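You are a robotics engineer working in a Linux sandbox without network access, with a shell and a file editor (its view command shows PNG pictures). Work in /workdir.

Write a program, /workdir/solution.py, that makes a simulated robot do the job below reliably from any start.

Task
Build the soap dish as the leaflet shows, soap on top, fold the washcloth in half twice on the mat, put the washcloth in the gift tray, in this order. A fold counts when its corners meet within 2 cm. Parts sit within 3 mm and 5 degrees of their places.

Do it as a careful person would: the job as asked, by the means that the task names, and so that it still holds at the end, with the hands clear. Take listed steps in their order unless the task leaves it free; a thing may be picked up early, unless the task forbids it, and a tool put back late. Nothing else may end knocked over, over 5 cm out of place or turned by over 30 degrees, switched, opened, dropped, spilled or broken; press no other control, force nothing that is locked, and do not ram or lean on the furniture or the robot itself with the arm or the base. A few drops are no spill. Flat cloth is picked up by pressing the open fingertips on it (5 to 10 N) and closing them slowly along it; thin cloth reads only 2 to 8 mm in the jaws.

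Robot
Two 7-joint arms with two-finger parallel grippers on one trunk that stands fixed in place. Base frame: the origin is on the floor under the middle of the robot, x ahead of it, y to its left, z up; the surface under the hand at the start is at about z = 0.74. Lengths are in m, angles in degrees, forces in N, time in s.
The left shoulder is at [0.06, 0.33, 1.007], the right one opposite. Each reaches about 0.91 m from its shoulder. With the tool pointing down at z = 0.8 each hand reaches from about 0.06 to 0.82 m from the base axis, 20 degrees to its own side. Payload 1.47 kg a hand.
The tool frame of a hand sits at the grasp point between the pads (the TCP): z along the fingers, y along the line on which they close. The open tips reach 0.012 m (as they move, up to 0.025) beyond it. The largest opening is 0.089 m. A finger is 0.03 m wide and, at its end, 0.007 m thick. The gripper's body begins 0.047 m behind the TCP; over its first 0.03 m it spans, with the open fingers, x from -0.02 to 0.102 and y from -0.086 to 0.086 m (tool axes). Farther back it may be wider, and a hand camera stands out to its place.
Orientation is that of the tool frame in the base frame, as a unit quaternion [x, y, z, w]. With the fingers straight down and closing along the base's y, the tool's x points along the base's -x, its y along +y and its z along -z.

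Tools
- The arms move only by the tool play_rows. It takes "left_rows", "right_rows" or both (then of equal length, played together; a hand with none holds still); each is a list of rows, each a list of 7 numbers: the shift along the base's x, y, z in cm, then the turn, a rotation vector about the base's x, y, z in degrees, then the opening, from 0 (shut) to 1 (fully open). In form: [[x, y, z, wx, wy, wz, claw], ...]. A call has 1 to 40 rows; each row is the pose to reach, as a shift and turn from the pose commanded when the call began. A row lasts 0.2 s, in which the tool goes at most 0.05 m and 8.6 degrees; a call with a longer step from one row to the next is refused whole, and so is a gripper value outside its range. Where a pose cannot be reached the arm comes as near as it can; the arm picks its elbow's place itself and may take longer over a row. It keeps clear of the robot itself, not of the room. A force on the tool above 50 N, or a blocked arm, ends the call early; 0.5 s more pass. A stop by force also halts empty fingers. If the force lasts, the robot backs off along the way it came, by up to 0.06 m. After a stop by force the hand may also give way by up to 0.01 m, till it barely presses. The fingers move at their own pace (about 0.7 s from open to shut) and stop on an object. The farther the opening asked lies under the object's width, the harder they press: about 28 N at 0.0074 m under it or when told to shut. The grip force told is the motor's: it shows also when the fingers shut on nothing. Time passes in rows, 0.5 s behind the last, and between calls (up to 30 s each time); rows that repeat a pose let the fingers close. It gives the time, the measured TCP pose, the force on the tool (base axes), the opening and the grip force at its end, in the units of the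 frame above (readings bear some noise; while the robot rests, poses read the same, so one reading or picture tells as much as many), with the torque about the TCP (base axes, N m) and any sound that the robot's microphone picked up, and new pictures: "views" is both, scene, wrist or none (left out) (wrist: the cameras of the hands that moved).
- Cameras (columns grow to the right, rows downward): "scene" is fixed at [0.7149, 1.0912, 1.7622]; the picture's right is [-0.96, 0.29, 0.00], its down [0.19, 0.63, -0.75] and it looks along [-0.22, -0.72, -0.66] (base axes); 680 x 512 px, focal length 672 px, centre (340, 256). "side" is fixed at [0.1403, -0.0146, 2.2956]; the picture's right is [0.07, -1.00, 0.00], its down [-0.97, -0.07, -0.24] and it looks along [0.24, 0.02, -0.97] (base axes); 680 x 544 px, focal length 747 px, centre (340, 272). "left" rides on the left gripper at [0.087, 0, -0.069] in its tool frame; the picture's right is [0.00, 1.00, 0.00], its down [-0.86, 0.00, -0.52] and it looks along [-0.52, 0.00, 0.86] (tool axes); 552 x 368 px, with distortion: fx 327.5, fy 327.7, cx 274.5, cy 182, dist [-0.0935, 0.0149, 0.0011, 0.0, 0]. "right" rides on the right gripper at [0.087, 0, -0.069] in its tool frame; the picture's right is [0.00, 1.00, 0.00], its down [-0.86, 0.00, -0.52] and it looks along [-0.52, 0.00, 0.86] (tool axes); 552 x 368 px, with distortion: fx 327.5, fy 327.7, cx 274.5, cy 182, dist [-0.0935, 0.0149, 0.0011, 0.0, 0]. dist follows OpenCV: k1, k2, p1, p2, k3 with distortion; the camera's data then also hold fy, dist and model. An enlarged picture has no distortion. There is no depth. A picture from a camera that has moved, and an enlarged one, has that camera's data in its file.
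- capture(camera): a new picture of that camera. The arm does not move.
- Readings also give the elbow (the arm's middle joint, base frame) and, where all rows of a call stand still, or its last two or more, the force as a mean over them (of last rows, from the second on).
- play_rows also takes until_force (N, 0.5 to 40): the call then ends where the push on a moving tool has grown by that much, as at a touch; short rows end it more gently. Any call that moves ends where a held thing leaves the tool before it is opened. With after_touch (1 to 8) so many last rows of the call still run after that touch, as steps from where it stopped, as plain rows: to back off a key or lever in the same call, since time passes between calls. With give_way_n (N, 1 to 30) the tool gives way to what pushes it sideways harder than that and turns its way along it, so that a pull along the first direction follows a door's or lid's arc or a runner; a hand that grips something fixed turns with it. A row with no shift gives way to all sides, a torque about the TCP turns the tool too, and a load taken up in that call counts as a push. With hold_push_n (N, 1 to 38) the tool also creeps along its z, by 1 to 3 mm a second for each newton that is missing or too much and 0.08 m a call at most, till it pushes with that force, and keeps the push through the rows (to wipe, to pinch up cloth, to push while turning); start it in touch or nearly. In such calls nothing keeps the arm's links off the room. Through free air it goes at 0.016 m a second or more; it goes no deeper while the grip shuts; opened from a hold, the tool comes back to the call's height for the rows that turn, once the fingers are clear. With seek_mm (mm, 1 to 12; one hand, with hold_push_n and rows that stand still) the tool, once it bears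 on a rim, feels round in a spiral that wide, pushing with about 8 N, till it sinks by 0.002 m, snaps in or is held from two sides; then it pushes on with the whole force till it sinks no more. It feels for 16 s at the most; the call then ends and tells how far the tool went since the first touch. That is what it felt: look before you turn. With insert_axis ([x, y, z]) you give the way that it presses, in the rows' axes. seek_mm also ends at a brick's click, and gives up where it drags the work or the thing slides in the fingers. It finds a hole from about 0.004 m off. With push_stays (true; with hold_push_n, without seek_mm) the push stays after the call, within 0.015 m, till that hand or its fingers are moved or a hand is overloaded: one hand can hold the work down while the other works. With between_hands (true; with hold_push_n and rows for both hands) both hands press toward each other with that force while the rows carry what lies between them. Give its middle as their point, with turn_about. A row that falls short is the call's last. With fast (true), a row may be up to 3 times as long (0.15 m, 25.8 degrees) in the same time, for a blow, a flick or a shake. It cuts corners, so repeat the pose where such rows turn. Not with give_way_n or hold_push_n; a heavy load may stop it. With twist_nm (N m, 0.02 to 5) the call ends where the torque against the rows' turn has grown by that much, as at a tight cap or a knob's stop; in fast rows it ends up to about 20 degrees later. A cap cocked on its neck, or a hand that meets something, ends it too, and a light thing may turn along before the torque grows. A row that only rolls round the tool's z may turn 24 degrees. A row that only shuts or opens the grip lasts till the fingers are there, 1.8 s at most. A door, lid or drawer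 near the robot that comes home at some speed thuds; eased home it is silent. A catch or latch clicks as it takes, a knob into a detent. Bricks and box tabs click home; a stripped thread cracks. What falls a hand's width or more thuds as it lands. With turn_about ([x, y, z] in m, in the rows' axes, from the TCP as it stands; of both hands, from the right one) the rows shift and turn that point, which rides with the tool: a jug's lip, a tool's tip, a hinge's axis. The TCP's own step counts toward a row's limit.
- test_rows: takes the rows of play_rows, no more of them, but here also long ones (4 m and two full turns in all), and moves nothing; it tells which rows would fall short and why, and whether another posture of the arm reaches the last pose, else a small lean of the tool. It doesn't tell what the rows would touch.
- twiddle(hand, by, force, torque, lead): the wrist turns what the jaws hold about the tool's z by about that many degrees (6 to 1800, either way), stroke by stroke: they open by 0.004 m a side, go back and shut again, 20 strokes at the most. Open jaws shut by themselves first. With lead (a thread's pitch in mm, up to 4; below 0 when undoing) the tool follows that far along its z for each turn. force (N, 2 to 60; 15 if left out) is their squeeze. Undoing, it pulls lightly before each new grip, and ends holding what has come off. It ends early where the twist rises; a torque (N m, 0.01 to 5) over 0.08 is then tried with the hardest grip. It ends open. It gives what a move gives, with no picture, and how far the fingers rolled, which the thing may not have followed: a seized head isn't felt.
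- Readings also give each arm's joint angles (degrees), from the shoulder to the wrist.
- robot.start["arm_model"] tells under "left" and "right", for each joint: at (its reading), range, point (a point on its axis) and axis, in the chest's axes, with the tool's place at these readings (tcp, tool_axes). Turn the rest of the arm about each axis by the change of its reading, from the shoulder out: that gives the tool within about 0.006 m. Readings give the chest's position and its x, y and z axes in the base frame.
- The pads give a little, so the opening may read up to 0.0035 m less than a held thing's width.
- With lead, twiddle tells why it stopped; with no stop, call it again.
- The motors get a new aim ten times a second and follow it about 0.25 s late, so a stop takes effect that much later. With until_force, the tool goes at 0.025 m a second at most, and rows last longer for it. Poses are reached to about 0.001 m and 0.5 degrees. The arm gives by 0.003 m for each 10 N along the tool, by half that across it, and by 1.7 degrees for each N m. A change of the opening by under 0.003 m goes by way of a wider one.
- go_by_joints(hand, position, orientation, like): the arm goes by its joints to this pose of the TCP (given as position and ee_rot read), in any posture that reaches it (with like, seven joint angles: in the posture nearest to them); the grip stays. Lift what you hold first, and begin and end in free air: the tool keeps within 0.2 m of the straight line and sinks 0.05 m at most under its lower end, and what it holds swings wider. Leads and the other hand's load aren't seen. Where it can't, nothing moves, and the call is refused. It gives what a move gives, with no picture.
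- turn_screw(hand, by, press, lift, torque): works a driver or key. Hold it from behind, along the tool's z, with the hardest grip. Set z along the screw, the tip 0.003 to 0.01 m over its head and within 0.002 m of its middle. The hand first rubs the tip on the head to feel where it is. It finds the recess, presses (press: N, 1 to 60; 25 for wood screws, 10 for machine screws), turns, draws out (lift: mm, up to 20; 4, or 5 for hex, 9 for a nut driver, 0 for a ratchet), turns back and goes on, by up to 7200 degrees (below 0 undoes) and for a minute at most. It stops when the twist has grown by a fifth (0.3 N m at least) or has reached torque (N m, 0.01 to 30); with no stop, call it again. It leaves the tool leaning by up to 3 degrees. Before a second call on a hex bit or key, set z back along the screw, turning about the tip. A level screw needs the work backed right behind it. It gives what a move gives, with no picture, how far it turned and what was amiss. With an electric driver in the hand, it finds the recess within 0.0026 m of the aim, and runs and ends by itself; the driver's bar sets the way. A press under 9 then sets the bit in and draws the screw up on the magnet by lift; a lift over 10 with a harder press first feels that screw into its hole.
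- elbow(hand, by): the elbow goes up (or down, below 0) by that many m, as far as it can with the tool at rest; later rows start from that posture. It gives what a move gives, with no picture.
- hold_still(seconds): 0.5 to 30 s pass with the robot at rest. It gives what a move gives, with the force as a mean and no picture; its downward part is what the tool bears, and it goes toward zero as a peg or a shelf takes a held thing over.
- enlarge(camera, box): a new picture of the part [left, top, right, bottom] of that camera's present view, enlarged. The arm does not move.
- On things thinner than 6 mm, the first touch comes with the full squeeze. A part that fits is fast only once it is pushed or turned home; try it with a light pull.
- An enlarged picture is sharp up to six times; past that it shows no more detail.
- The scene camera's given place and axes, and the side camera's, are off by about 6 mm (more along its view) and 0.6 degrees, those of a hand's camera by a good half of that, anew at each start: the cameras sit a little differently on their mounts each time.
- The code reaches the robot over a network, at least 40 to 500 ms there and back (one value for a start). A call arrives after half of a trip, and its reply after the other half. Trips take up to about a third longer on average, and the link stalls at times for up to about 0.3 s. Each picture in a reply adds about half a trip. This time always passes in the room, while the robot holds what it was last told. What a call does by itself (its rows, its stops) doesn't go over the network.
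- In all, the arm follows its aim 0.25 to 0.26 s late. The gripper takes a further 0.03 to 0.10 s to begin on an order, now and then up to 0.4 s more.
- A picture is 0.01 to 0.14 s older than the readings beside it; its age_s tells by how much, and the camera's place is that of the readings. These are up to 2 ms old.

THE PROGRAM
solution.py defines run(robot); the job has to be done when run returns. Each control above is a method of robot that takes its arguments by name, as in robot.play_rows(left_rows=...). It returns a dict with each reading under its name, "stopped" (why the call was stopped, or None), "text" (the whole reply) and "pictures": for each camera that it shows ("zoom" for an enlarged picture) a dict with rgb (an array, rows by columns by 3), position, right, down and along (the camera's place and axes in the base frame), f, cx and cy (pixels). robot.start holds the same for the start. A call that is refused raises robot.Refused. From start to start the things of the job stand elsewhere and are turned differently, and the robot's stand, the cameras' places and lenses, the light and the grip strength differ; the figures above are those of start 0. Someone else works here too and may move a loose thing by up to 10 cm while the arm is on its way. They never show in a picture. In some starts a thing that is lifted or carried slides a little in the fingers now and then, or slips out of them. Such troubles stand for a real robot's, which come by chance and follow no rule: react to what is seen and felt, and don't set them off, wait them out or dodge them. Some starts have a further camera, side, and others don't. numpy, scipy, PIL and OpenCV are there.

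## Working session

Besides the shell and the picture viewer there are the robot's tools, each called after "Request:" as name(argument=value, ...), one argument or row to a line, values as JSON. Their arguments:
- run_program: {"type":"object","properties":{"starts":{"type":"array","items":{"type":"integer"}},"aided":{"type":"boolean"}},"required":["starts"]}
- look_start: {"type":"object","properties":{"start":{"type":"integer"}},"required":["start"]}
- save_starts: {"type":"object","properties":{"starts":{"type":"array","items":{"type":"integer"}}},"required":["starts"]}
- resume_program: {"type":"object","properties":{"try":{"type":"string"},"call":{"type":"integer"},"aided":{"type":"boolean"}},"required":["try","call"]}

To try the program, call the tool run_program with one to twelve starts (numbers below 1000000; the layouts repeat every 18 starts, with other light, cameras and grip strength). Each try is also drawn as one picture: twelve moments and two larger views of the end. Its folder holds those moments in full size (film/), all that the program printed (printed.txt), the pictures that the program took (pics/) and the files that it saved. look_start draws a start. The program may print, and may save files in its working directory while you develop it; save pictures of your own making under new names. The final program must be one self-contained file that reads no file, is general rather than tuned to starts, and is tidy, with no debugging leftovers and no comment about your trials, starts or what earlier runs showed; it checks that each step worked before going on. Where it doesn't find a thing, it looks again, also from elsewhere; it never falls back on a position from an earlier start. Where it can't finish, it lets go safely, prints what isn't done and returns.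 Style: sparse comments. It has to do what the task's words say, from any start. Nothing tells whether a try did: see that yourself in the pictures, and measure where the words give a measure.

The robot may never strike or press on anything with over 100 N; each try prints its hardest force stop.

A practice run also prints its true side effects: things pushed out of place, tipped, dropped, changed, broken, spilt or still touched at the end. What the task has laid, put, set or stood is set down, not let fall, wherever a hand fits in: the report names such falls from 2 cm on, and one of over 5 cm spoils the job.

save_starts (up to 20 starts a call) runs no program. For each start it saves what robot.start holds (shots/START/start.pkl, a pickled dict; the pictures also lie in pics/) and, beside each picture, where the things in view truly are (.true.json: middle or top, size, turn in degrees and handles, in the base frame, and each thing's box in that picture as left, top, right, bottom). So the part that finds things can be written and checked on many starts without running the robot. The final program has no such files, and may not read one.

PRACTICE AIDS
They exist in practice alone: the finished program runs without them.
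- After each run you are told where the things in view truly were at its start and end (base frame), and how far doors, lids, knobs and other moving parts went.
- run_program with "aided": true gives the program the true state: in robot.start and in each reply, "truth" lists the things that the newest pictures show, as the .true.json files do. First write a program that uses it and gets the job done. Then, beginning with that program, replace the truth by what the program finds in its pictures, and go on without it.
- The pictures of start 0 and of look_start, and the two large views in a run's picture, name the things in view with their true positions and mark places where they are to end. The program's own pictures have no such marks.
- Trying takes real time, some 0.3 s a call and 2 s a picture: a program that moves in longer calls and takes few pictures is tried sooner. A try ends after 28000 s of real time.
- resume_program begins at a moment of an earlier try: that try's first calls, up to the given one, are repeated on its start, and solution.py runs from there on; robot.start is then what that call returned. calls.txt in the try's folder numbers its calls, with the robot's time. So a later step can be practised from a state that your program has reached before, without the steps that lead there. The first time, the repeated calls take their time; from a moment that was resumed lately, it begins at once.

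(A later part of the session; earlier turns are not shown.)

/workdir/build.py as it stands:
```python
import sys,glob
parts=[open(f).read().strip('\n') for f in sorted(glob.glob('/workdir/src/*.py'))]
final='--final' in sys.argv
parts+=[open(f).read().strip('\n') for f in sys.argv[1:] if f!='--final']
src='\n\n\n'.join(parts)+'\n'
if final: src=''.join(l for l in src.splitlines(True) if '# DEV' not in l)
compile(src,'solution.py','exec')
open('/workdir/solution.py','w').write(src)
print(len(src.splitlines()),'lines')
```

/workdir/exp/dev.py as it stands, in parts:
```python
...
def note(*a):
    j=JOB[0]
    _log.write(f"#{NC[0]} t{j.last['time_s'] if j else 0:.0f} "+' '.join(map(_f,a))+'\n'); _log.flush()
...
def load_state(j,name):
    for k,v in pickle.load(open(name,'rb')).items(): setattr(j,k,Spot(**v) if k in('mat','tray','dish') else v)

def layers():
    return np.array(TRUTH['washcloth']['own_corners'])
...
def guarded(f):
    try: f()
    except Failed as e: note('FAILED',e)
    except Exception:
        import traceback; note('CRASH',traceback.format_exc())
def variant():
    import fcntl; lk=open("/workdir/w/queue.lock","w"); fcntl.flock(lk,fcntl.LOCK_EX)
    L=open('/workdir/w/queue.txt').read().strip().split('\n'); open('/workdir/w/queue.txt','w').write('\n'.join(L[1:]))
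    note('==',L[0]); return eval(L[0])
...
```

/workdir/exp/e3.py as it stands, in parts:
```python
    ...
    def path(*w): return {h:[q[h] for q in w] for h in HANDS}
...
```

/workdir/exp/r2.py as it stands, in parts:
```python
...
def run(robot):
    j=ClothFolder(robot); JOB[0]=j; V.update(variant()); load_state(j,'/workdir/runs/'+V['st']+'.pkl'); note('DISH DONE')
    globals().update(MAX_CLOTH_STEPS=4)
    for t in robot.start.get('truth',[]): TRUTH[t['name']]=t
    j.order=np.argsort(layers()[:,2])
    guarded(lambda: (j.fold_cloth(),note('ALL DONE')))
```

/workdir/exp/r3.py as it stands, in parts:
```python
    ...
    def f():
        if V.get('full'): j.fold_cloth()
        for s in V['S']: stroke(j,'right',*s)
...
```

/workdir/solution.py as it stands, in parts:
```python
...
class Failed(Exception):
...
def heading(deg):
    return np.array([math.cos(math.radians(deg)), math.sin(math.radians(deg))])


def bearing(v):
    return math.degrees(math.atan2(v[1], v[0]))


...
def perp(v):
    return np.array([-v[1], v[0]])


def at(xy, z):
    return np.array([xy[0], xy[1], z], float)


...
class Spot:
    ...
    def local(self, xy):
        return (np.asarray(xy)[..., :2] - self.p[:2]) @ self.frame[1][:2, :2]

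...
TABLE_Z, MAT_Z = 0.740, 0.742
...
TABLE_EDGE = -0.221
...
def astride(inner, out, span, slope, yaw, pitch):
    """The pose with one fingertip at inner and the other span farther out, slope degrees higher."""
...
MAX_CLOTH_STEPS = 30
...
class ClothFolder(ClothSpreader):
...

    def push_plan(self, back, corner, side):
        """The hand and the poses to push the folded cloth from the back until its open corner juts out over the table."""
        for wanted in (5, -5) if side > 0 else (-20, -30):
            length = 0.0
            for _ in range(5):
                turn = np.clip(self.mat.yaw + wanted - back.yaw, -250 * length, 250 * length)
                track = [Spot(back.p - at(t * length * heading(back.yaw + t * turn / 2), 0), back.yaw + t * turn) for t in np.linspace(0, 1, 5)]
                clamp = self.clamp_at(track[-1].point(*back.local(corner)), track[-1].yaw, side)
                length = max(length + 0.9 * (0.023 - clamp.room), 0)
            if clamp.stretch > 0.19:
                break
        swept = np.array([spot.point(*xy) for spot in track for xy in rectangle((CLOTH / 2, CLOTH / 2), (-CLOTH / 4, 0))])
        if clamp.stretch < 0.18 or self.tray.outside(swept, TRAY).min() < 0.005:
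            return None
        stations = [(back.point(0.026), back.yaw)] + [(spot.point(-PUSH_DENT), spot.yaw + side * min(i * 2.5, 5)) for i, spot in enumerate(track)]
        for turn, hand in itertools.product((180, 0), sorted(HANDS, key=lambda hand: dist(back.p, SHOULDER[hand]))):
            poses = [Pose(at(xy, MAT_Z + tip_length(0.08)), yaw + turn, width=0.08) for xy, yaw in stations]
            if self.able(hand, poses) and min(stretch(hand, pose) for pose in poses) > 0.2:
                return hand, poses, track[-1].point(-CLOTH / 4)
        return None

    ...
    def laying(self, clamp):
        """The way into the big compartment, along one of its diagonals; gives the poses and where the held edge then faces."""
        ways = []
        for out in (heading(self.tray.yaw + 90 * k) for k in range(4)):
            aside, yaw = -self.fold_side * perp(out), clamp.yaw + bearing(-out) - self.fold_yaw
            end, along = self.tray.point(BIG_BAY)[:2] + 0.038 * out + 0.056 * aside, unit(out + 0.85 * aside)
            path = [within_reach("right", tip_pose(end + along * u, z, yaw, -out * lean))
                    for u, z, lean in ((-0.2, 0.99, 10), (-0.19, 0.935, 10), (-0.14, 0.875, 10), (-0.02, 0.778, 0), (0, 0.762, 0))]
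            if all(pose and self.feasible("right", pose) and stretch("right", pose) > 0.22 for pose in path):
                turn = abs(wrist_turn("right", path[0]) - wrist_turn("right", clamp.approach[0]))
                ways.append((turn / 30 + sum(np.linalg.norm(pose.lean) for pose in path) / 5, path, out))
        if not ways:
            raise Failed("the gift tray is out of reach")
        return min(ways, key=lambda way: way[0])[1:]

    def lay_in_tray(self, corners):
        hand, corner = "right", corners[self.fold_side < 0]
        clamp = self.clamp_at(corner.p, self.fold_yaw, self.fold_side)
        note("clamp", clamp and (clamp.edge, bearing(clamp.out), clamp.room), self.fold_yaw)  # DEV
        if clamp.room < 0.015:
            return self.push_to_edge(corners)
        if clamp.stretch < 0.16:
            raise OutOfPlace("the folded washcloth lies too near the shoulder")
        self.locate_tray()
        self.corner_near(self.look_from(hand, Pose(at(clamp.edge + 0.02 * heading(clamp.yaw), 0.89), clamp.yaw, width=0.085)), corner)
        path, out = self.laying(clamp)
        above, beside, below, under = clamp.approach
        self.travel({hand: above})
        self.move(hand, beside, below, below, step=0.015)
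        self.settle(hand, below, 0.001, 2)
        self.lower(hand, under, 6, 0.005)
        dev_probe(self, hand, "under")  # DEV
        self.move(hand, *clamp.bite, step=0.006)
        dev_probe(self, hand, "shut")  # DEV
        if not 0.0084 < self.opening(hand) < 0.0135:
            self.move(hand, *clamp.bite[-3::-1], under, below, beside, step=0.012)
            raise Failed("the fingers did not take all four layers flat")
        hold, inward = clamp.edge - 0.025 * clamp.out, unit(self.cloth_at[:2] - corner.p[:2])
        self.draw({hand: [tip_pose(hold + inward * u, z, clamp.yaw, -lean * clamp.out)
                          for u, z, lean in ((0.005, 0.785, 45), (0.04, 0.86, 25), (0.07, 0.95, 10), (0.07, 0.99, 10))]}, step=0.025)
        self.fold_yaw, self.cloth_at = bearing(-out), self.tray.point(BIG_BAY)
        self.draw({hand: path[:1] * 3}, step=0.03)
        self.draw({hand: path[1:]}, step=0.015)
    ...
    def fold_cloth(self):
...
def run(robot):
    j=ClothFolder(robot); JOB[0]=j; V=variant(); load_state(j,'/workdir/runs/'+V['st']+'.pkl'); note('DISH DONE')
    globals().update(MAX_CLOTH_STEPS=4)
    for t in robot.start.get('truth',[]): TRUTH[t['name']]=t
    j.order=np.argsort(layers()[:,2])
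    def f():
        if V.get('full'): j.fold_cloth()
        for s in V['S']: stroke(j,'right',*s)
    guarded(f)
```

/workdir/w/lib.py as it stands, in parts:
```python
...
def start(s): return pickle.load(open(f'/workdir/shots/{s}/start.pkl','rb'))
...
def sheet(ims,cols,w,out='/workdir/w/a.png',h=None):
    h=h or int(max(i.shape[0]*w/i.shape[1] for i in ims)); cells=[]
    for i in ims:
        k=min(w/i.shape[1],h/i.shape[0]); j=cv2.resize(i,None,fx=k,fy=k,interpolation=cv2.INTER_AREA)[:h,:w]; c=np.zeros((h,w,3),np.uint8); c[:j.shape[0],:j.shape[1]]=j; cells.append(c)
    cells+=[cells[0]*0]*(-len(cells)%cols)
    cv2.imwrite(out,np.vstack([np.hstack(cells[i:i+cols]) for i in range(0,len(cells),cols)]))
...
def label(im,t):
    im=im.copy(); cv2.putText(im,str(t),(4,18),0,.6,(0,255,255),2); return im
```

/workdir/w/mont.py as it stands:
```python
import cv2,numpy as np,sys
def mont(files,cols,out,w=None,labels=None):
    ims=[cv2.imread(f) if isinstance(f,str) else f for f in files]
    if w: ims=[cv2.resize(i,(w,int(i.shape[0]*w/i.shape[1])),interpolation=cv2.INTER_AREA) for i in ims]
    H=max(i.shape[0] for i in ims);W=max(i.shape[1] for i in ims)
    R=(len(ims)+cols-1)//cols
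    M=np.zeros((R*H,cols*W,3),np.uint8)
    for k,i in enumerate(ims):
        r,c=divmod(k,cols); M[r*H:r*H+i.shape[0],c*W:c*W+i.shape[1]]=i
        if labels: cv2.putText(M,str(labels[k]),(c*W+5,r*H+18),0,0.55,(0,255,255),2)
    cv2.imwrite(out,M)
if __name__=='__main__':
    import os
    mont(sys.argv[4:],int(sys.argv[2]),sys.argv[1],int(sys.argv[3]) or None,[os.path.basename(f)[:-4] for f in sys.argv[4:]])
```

View /workdir/w/a.png

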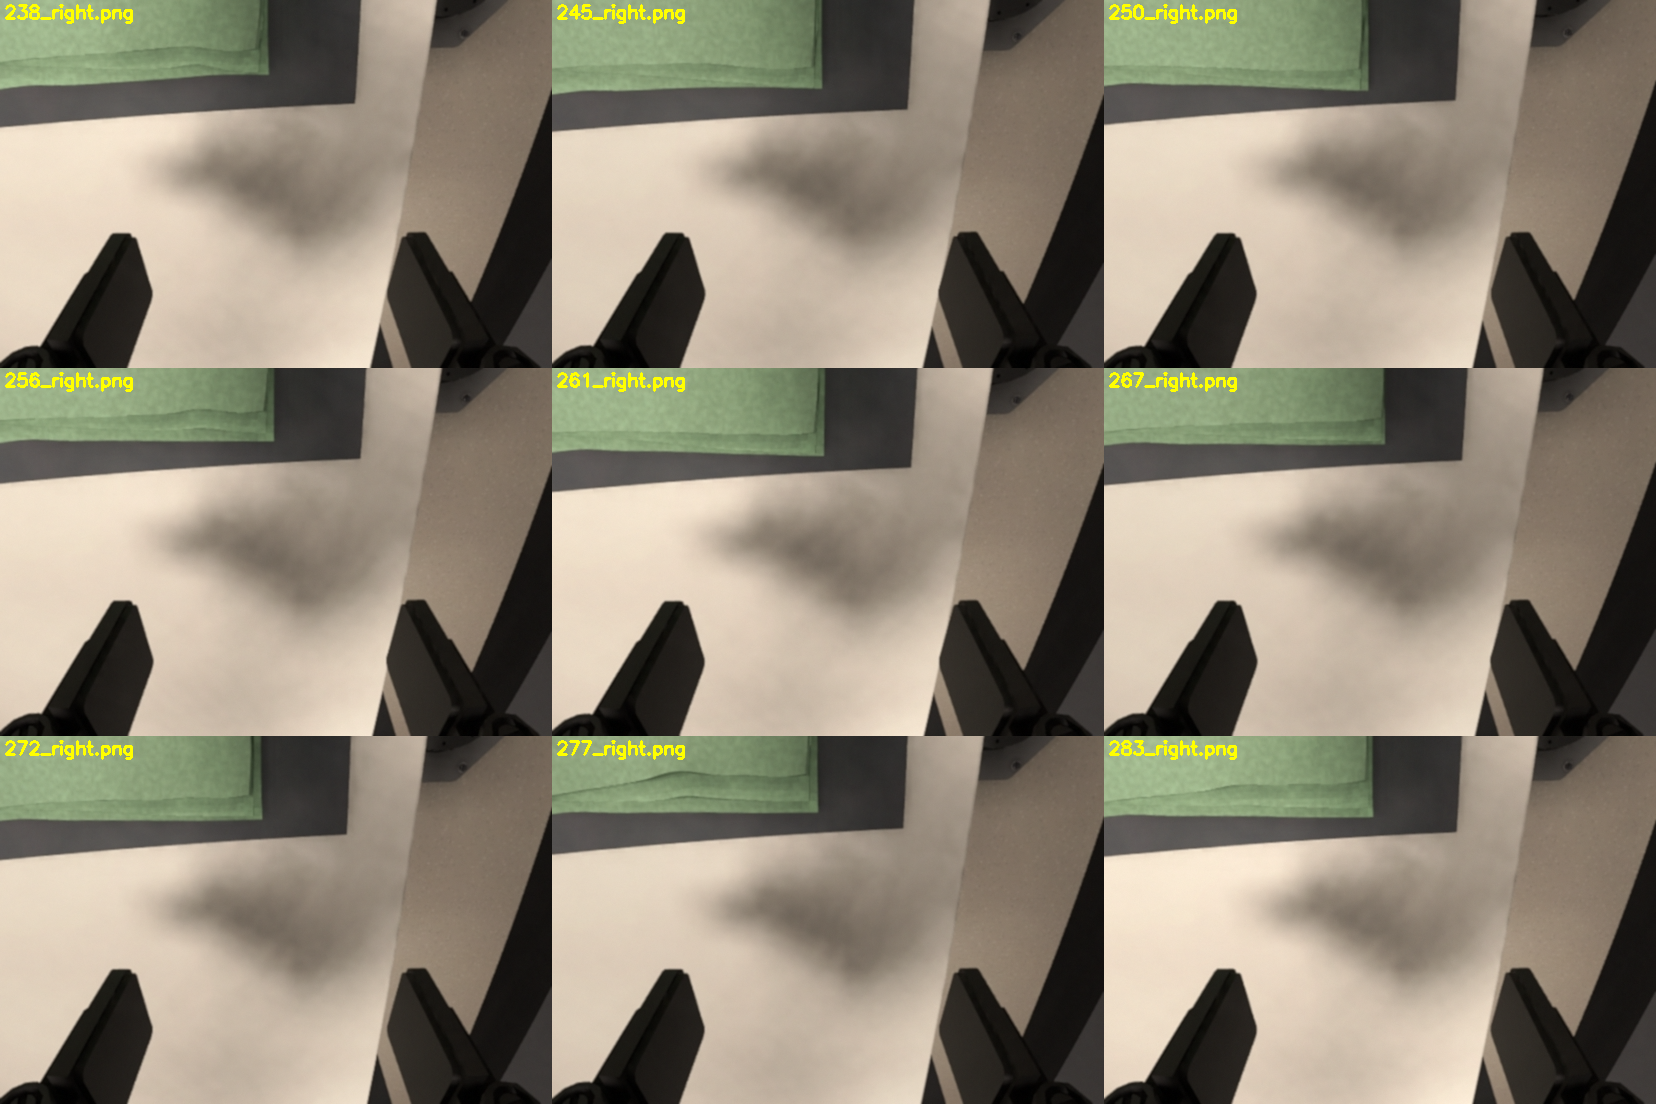

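```bash
cd /workdir
cat > exp/r4.py <<'E'
V={}
@dataclass
class Clamp:
    edge: np.ndarray
    out: np.ndarray
    room: float
    @property
    def yaw(self): return bearing(self.out) + 90
    def _pose(self, back, z, span=0.085):
        L=V.get('lean',45); lower = at(self.edge + self.out * (back-self.room), TABLE_Z + z)
        return astride(lower - at(self.out*math.cos(math.radians(L)), -math.sin(math.radians(L))) * span, self.out, span, -L, self.yaw, 0)
    @property
    def approach(self): return [self._pose(self.room+0.03, 0.06), self._pose(self.room+0.03, -0.005), self._pose(self.room+0.008, -0.03), self._pose(0.002, -0.028)]
    @property
    def stretch(self): return stretch('right', self.approach[2])
    @property
    def bite(self):
        b=min(self.room-V.get('deep',.028),-0.004)
        return [self._pose(0.002, -0.003, 0.08), self._pose(-0.002, 0.006, 0.07)] + [self._pose(b, V.get('top',0.008), span) for span in (*np.linspace(0.06, 0, 8), 0)]
def clamp_at(self, corner, yaw, side):
    edge = corner[:2] - side * V.get('inset',0.005) * perp(heading(yaw))
    out = heading(yaw + 180 - side*V.get('skew',45)); along, across = self.mat.local(self.mat.p[:2] - out)
    return Clamp(edge, out, (TABLE_EDGE - self.mat.local(edge)[0] - 0.015 * abs(across)) / along)
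ClothFolder.clamp_at=clamp_at
import inspect,textwrap
def patch(name,*pairs):
    s=open('solution.py').read() if os.path.exists('solution.py') else open('/workdir/solution.py').read()
    i=s.index('    def '+name+'('); k=s.index('\n    def ',i+10); s=textwrap.dedent(s[i:k])
    for a,b in pairs:
        assert a in s,(name,a); s=s.replace(a,b)
    g={}; exec(s,globals(),g); setattr(ClothFolder,name,g[name])
import os
patch('push_plan',('(5, -5) if side','(V["turn"],) if side'),('0.023 - clamp.room','V["room"] - clamp.room'),('250 * length','400 * length'))
patch('lay_in_tray',('clamp.room < 0.015','clamp.room < V["room"]-0.013'),('0.0084 <','0.007 <'))
patch('laying',('-out * lean','-heading(yaw-90) * max(lean,V.get("lay",0))'),('0.038 * out + 0.056 * aside','0.046 * out + 0.05 * aside'),('0.85 * aside','aside'))
def run(robot):
    j=ClothFolder(robot); JOB[0]=j; V.update(variant()); load_state(j,'/workdir/runs/'+V['st']+'.pkl'); note('DISH DONE')
    for t in robot.start.get('truth',[]): TRUTH[t['name']]=t
    j.order=np.argsort(layers()[:,2])
    def stop(o): raise Failed('reopen')
    j.open_further=stop; globals().update(MAX_CLOTH_STEPS=3)
    guarded(lambda: (j.fold_cloth(),note('ALL DONE')))
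E
python3 build.py exp/dev.py exp/r4.py; python3 -c "
import runpy; runpy.run_path('solution.py')"; rm -f log.txt; cat > w/queue.txt <<'E'
dict(st='051_start8/state189',turn=28,room=.03)
E
cat > w/q.sh <<'E'
#!/bin/bash
for r in "$@"; do grep -E "==|STATE|PROBE|clamp|TROUBLE|STOP|CRASH|ALL DONE|STROKE|moved|FAIL|REOPEN|Error" /workdir/runs/${r}*/log.txt | sed 's/order \[[^]]*\] //' | cut -c1-${W:-170}; done
E
chmod +x w/q.sh
```

```text
2169 lines
```

Request:
resume_program(
  try="051_start8",
  call=189,
  aided=true,
)

```text
start 8: the program ran to its end; ended at 424 s after 19 calls; force stops 0; side effects: none; picture: runs/066_start8/film.png
truly, at the start (base frame, m): slat middle [0.38, 0.064, 0.75], turned 48.0 degrees; slat middle [0.432, 0.218, 0.748], turned -141.0 degrees; slat middle [0.419, -0.098, 0.75], turned 96.0 degrees; slat middle [0.402, 0.439, 0.748], turned 94.0 degrees; slat middle [0.592, 0.0, 0.75], turned -85.0 degrees; slat middle [0.395, 0.137, 0.75], turned 78.0 degrees; orange soap middle [0.542, -0.467, 0.757], turned 25.0 degrees; washcloth middle [0.58, 0.342, 0.76], its own corners [[0.583, 0.341, 0.743], [0.632, 0.234, 0.743], [0.465, 0.377, 0.743], [0.625, 0.48, 0.744]], 34% lying open; mat top [0.512, -0.04, 0.742], turned 90.0 degrees; gift tray inside top [0.542, -0.467, 0.744], turned -147.0 degrees; soap dish middle [0.452, -0.328, 0.752], turned 33.0 degrees; gift tray middle [0.507, -0.413, 0.752], turned 33.0 degrees
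truly, at the end (base frame, m): slat middle [0.437, -0.338, 0.761], turned 34.0 degrees; slat middle [0.481, -0.309, 0.761], turned -146.0 degrees; slat middle [0.394, -0.367, 0.761], turned 34.0 degrees; slat middle [0.502, -0.295, 0.761], turned 34.0 degrees; slat middle [0.416, -0.352, 0.761], turned -146.0 degrees; slat middle [0.459, -0.323, 0.761], turned 34.0 degrees; orange soap middle [0.449, -0.331, 0.783], turned 34.0 degrees; washcloth middle [0.36, 0.003, 0.76], its own corners [[0.296, 0.081, 0.747], [0.291, 0.072, 0.752], [0.285, 0.051, 0.757], [0.313, 0.08, 0.743]], 23% lying open; mat top [0.512, -0.04, 0.742], turned 90.0 degrees; gift tray inside top [0.542, -0.467, 0.744], turned -147.0 degrees; gift tray middle [0.507, -0.413, 0.752], turned 33.0 degrees; soap dish middle [0.448, -0.331, 0.752], turned 34.0 degrees
```

```bash
cd /workdir; w/q.sh 066; python3 - <<'E'
exec(open('/workdir/w/lib.py').read())
F=sorted(glob.glob('runs/066_start8/pics/*.png'))[-7:]
sheet([label(cv2.imread(f),f[-13:]) for f in F[:1]+F[2:]],3,500)
E
```

```text
#0 t393 == dict(st='051_start8/state189',turn=28,room=.03)
#2 t396 STATE 2 True along [0, 10, 9, -2] across [0, -2, 3, 5] z [5, 12, 19, 29] xy 13 xyz 25
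#2 t396 clamp [[0.3863 0.1109] 132 -0.1598] -2.982
#8 t409 PROBE pushed P<399.3,8.4,758.2 y-147.1 l-0.1,-0.1> [1.3 0 1.6] 0.0797 along [0, -1, -15, -33] across [0, -25, -34, -37] z [7, 11, 21, 19] xy 50
#10 t413 STATE 2 False along [0, 0, -9, -30] across [0, -17, -22, -26] z [3, 7, 12, 17] xy 40 xyz 43
#10 t413 REOPEN 2 the washcloth does not have its due shape
#10 t413 TROUBLE reopen
#15 t420 STATE 0 False 
#15 t420 REOPEN 0 the washcloth does not have its due shape
#15 t420 TROUBLE reopen
#19 t424 FAILED the washcloth does not come out right
```

View /workdir/w/a.png

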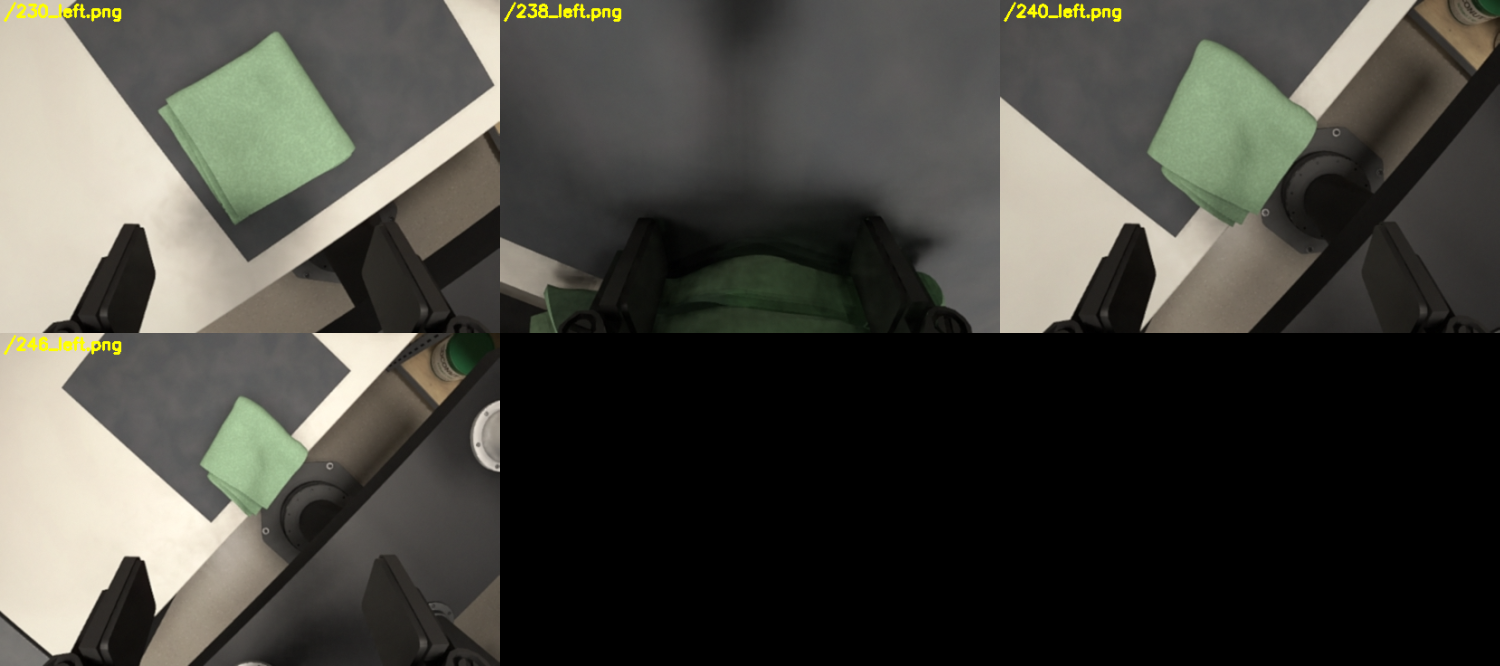

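```bash
cd /workdir && wc -l src/*.py exp/*.py
```

```text
    53 src/00_head.py
   181 src/10_motion.py
   121 src/20_camera.py
   153 src/25_fitting.py
   170 src/30_finding.py
    87 src/35_outline.py
   157 src/40_workplace.py
   511 src/50_dish.py
   228 src/55_cloth_grips.py
   113 src/58_unfold.py
   258 src/60_cloth.py
     5 exp/c1.py
     7 exp/c2.py
    36 exp/c3.py
    43 exp/c4.py
    51 exp/c5.py
    54 exp/c6.py
    88 exp/common.py
     5 exp/d1.py
    71 exp/dev.py
    36 exp/e1.py
    24 exp/e10.py
    28 exp/e11.py
    33 exp/e12.py
    14 exp/e13.py
    27 exp/e2.py
    30 exp/e3.py
    32 exp/e4.py
    21 exp/e5.py
    19 exp/e6.py
    20 exp/e7.py
    24 exp/e8.py
    26 exp/e9.py
    19 exp/k1.py
     5 exp/r1.py
    17 exp/r2.py
    23 exp/r3.py
    42 exp/r4.py
  2832 total
```

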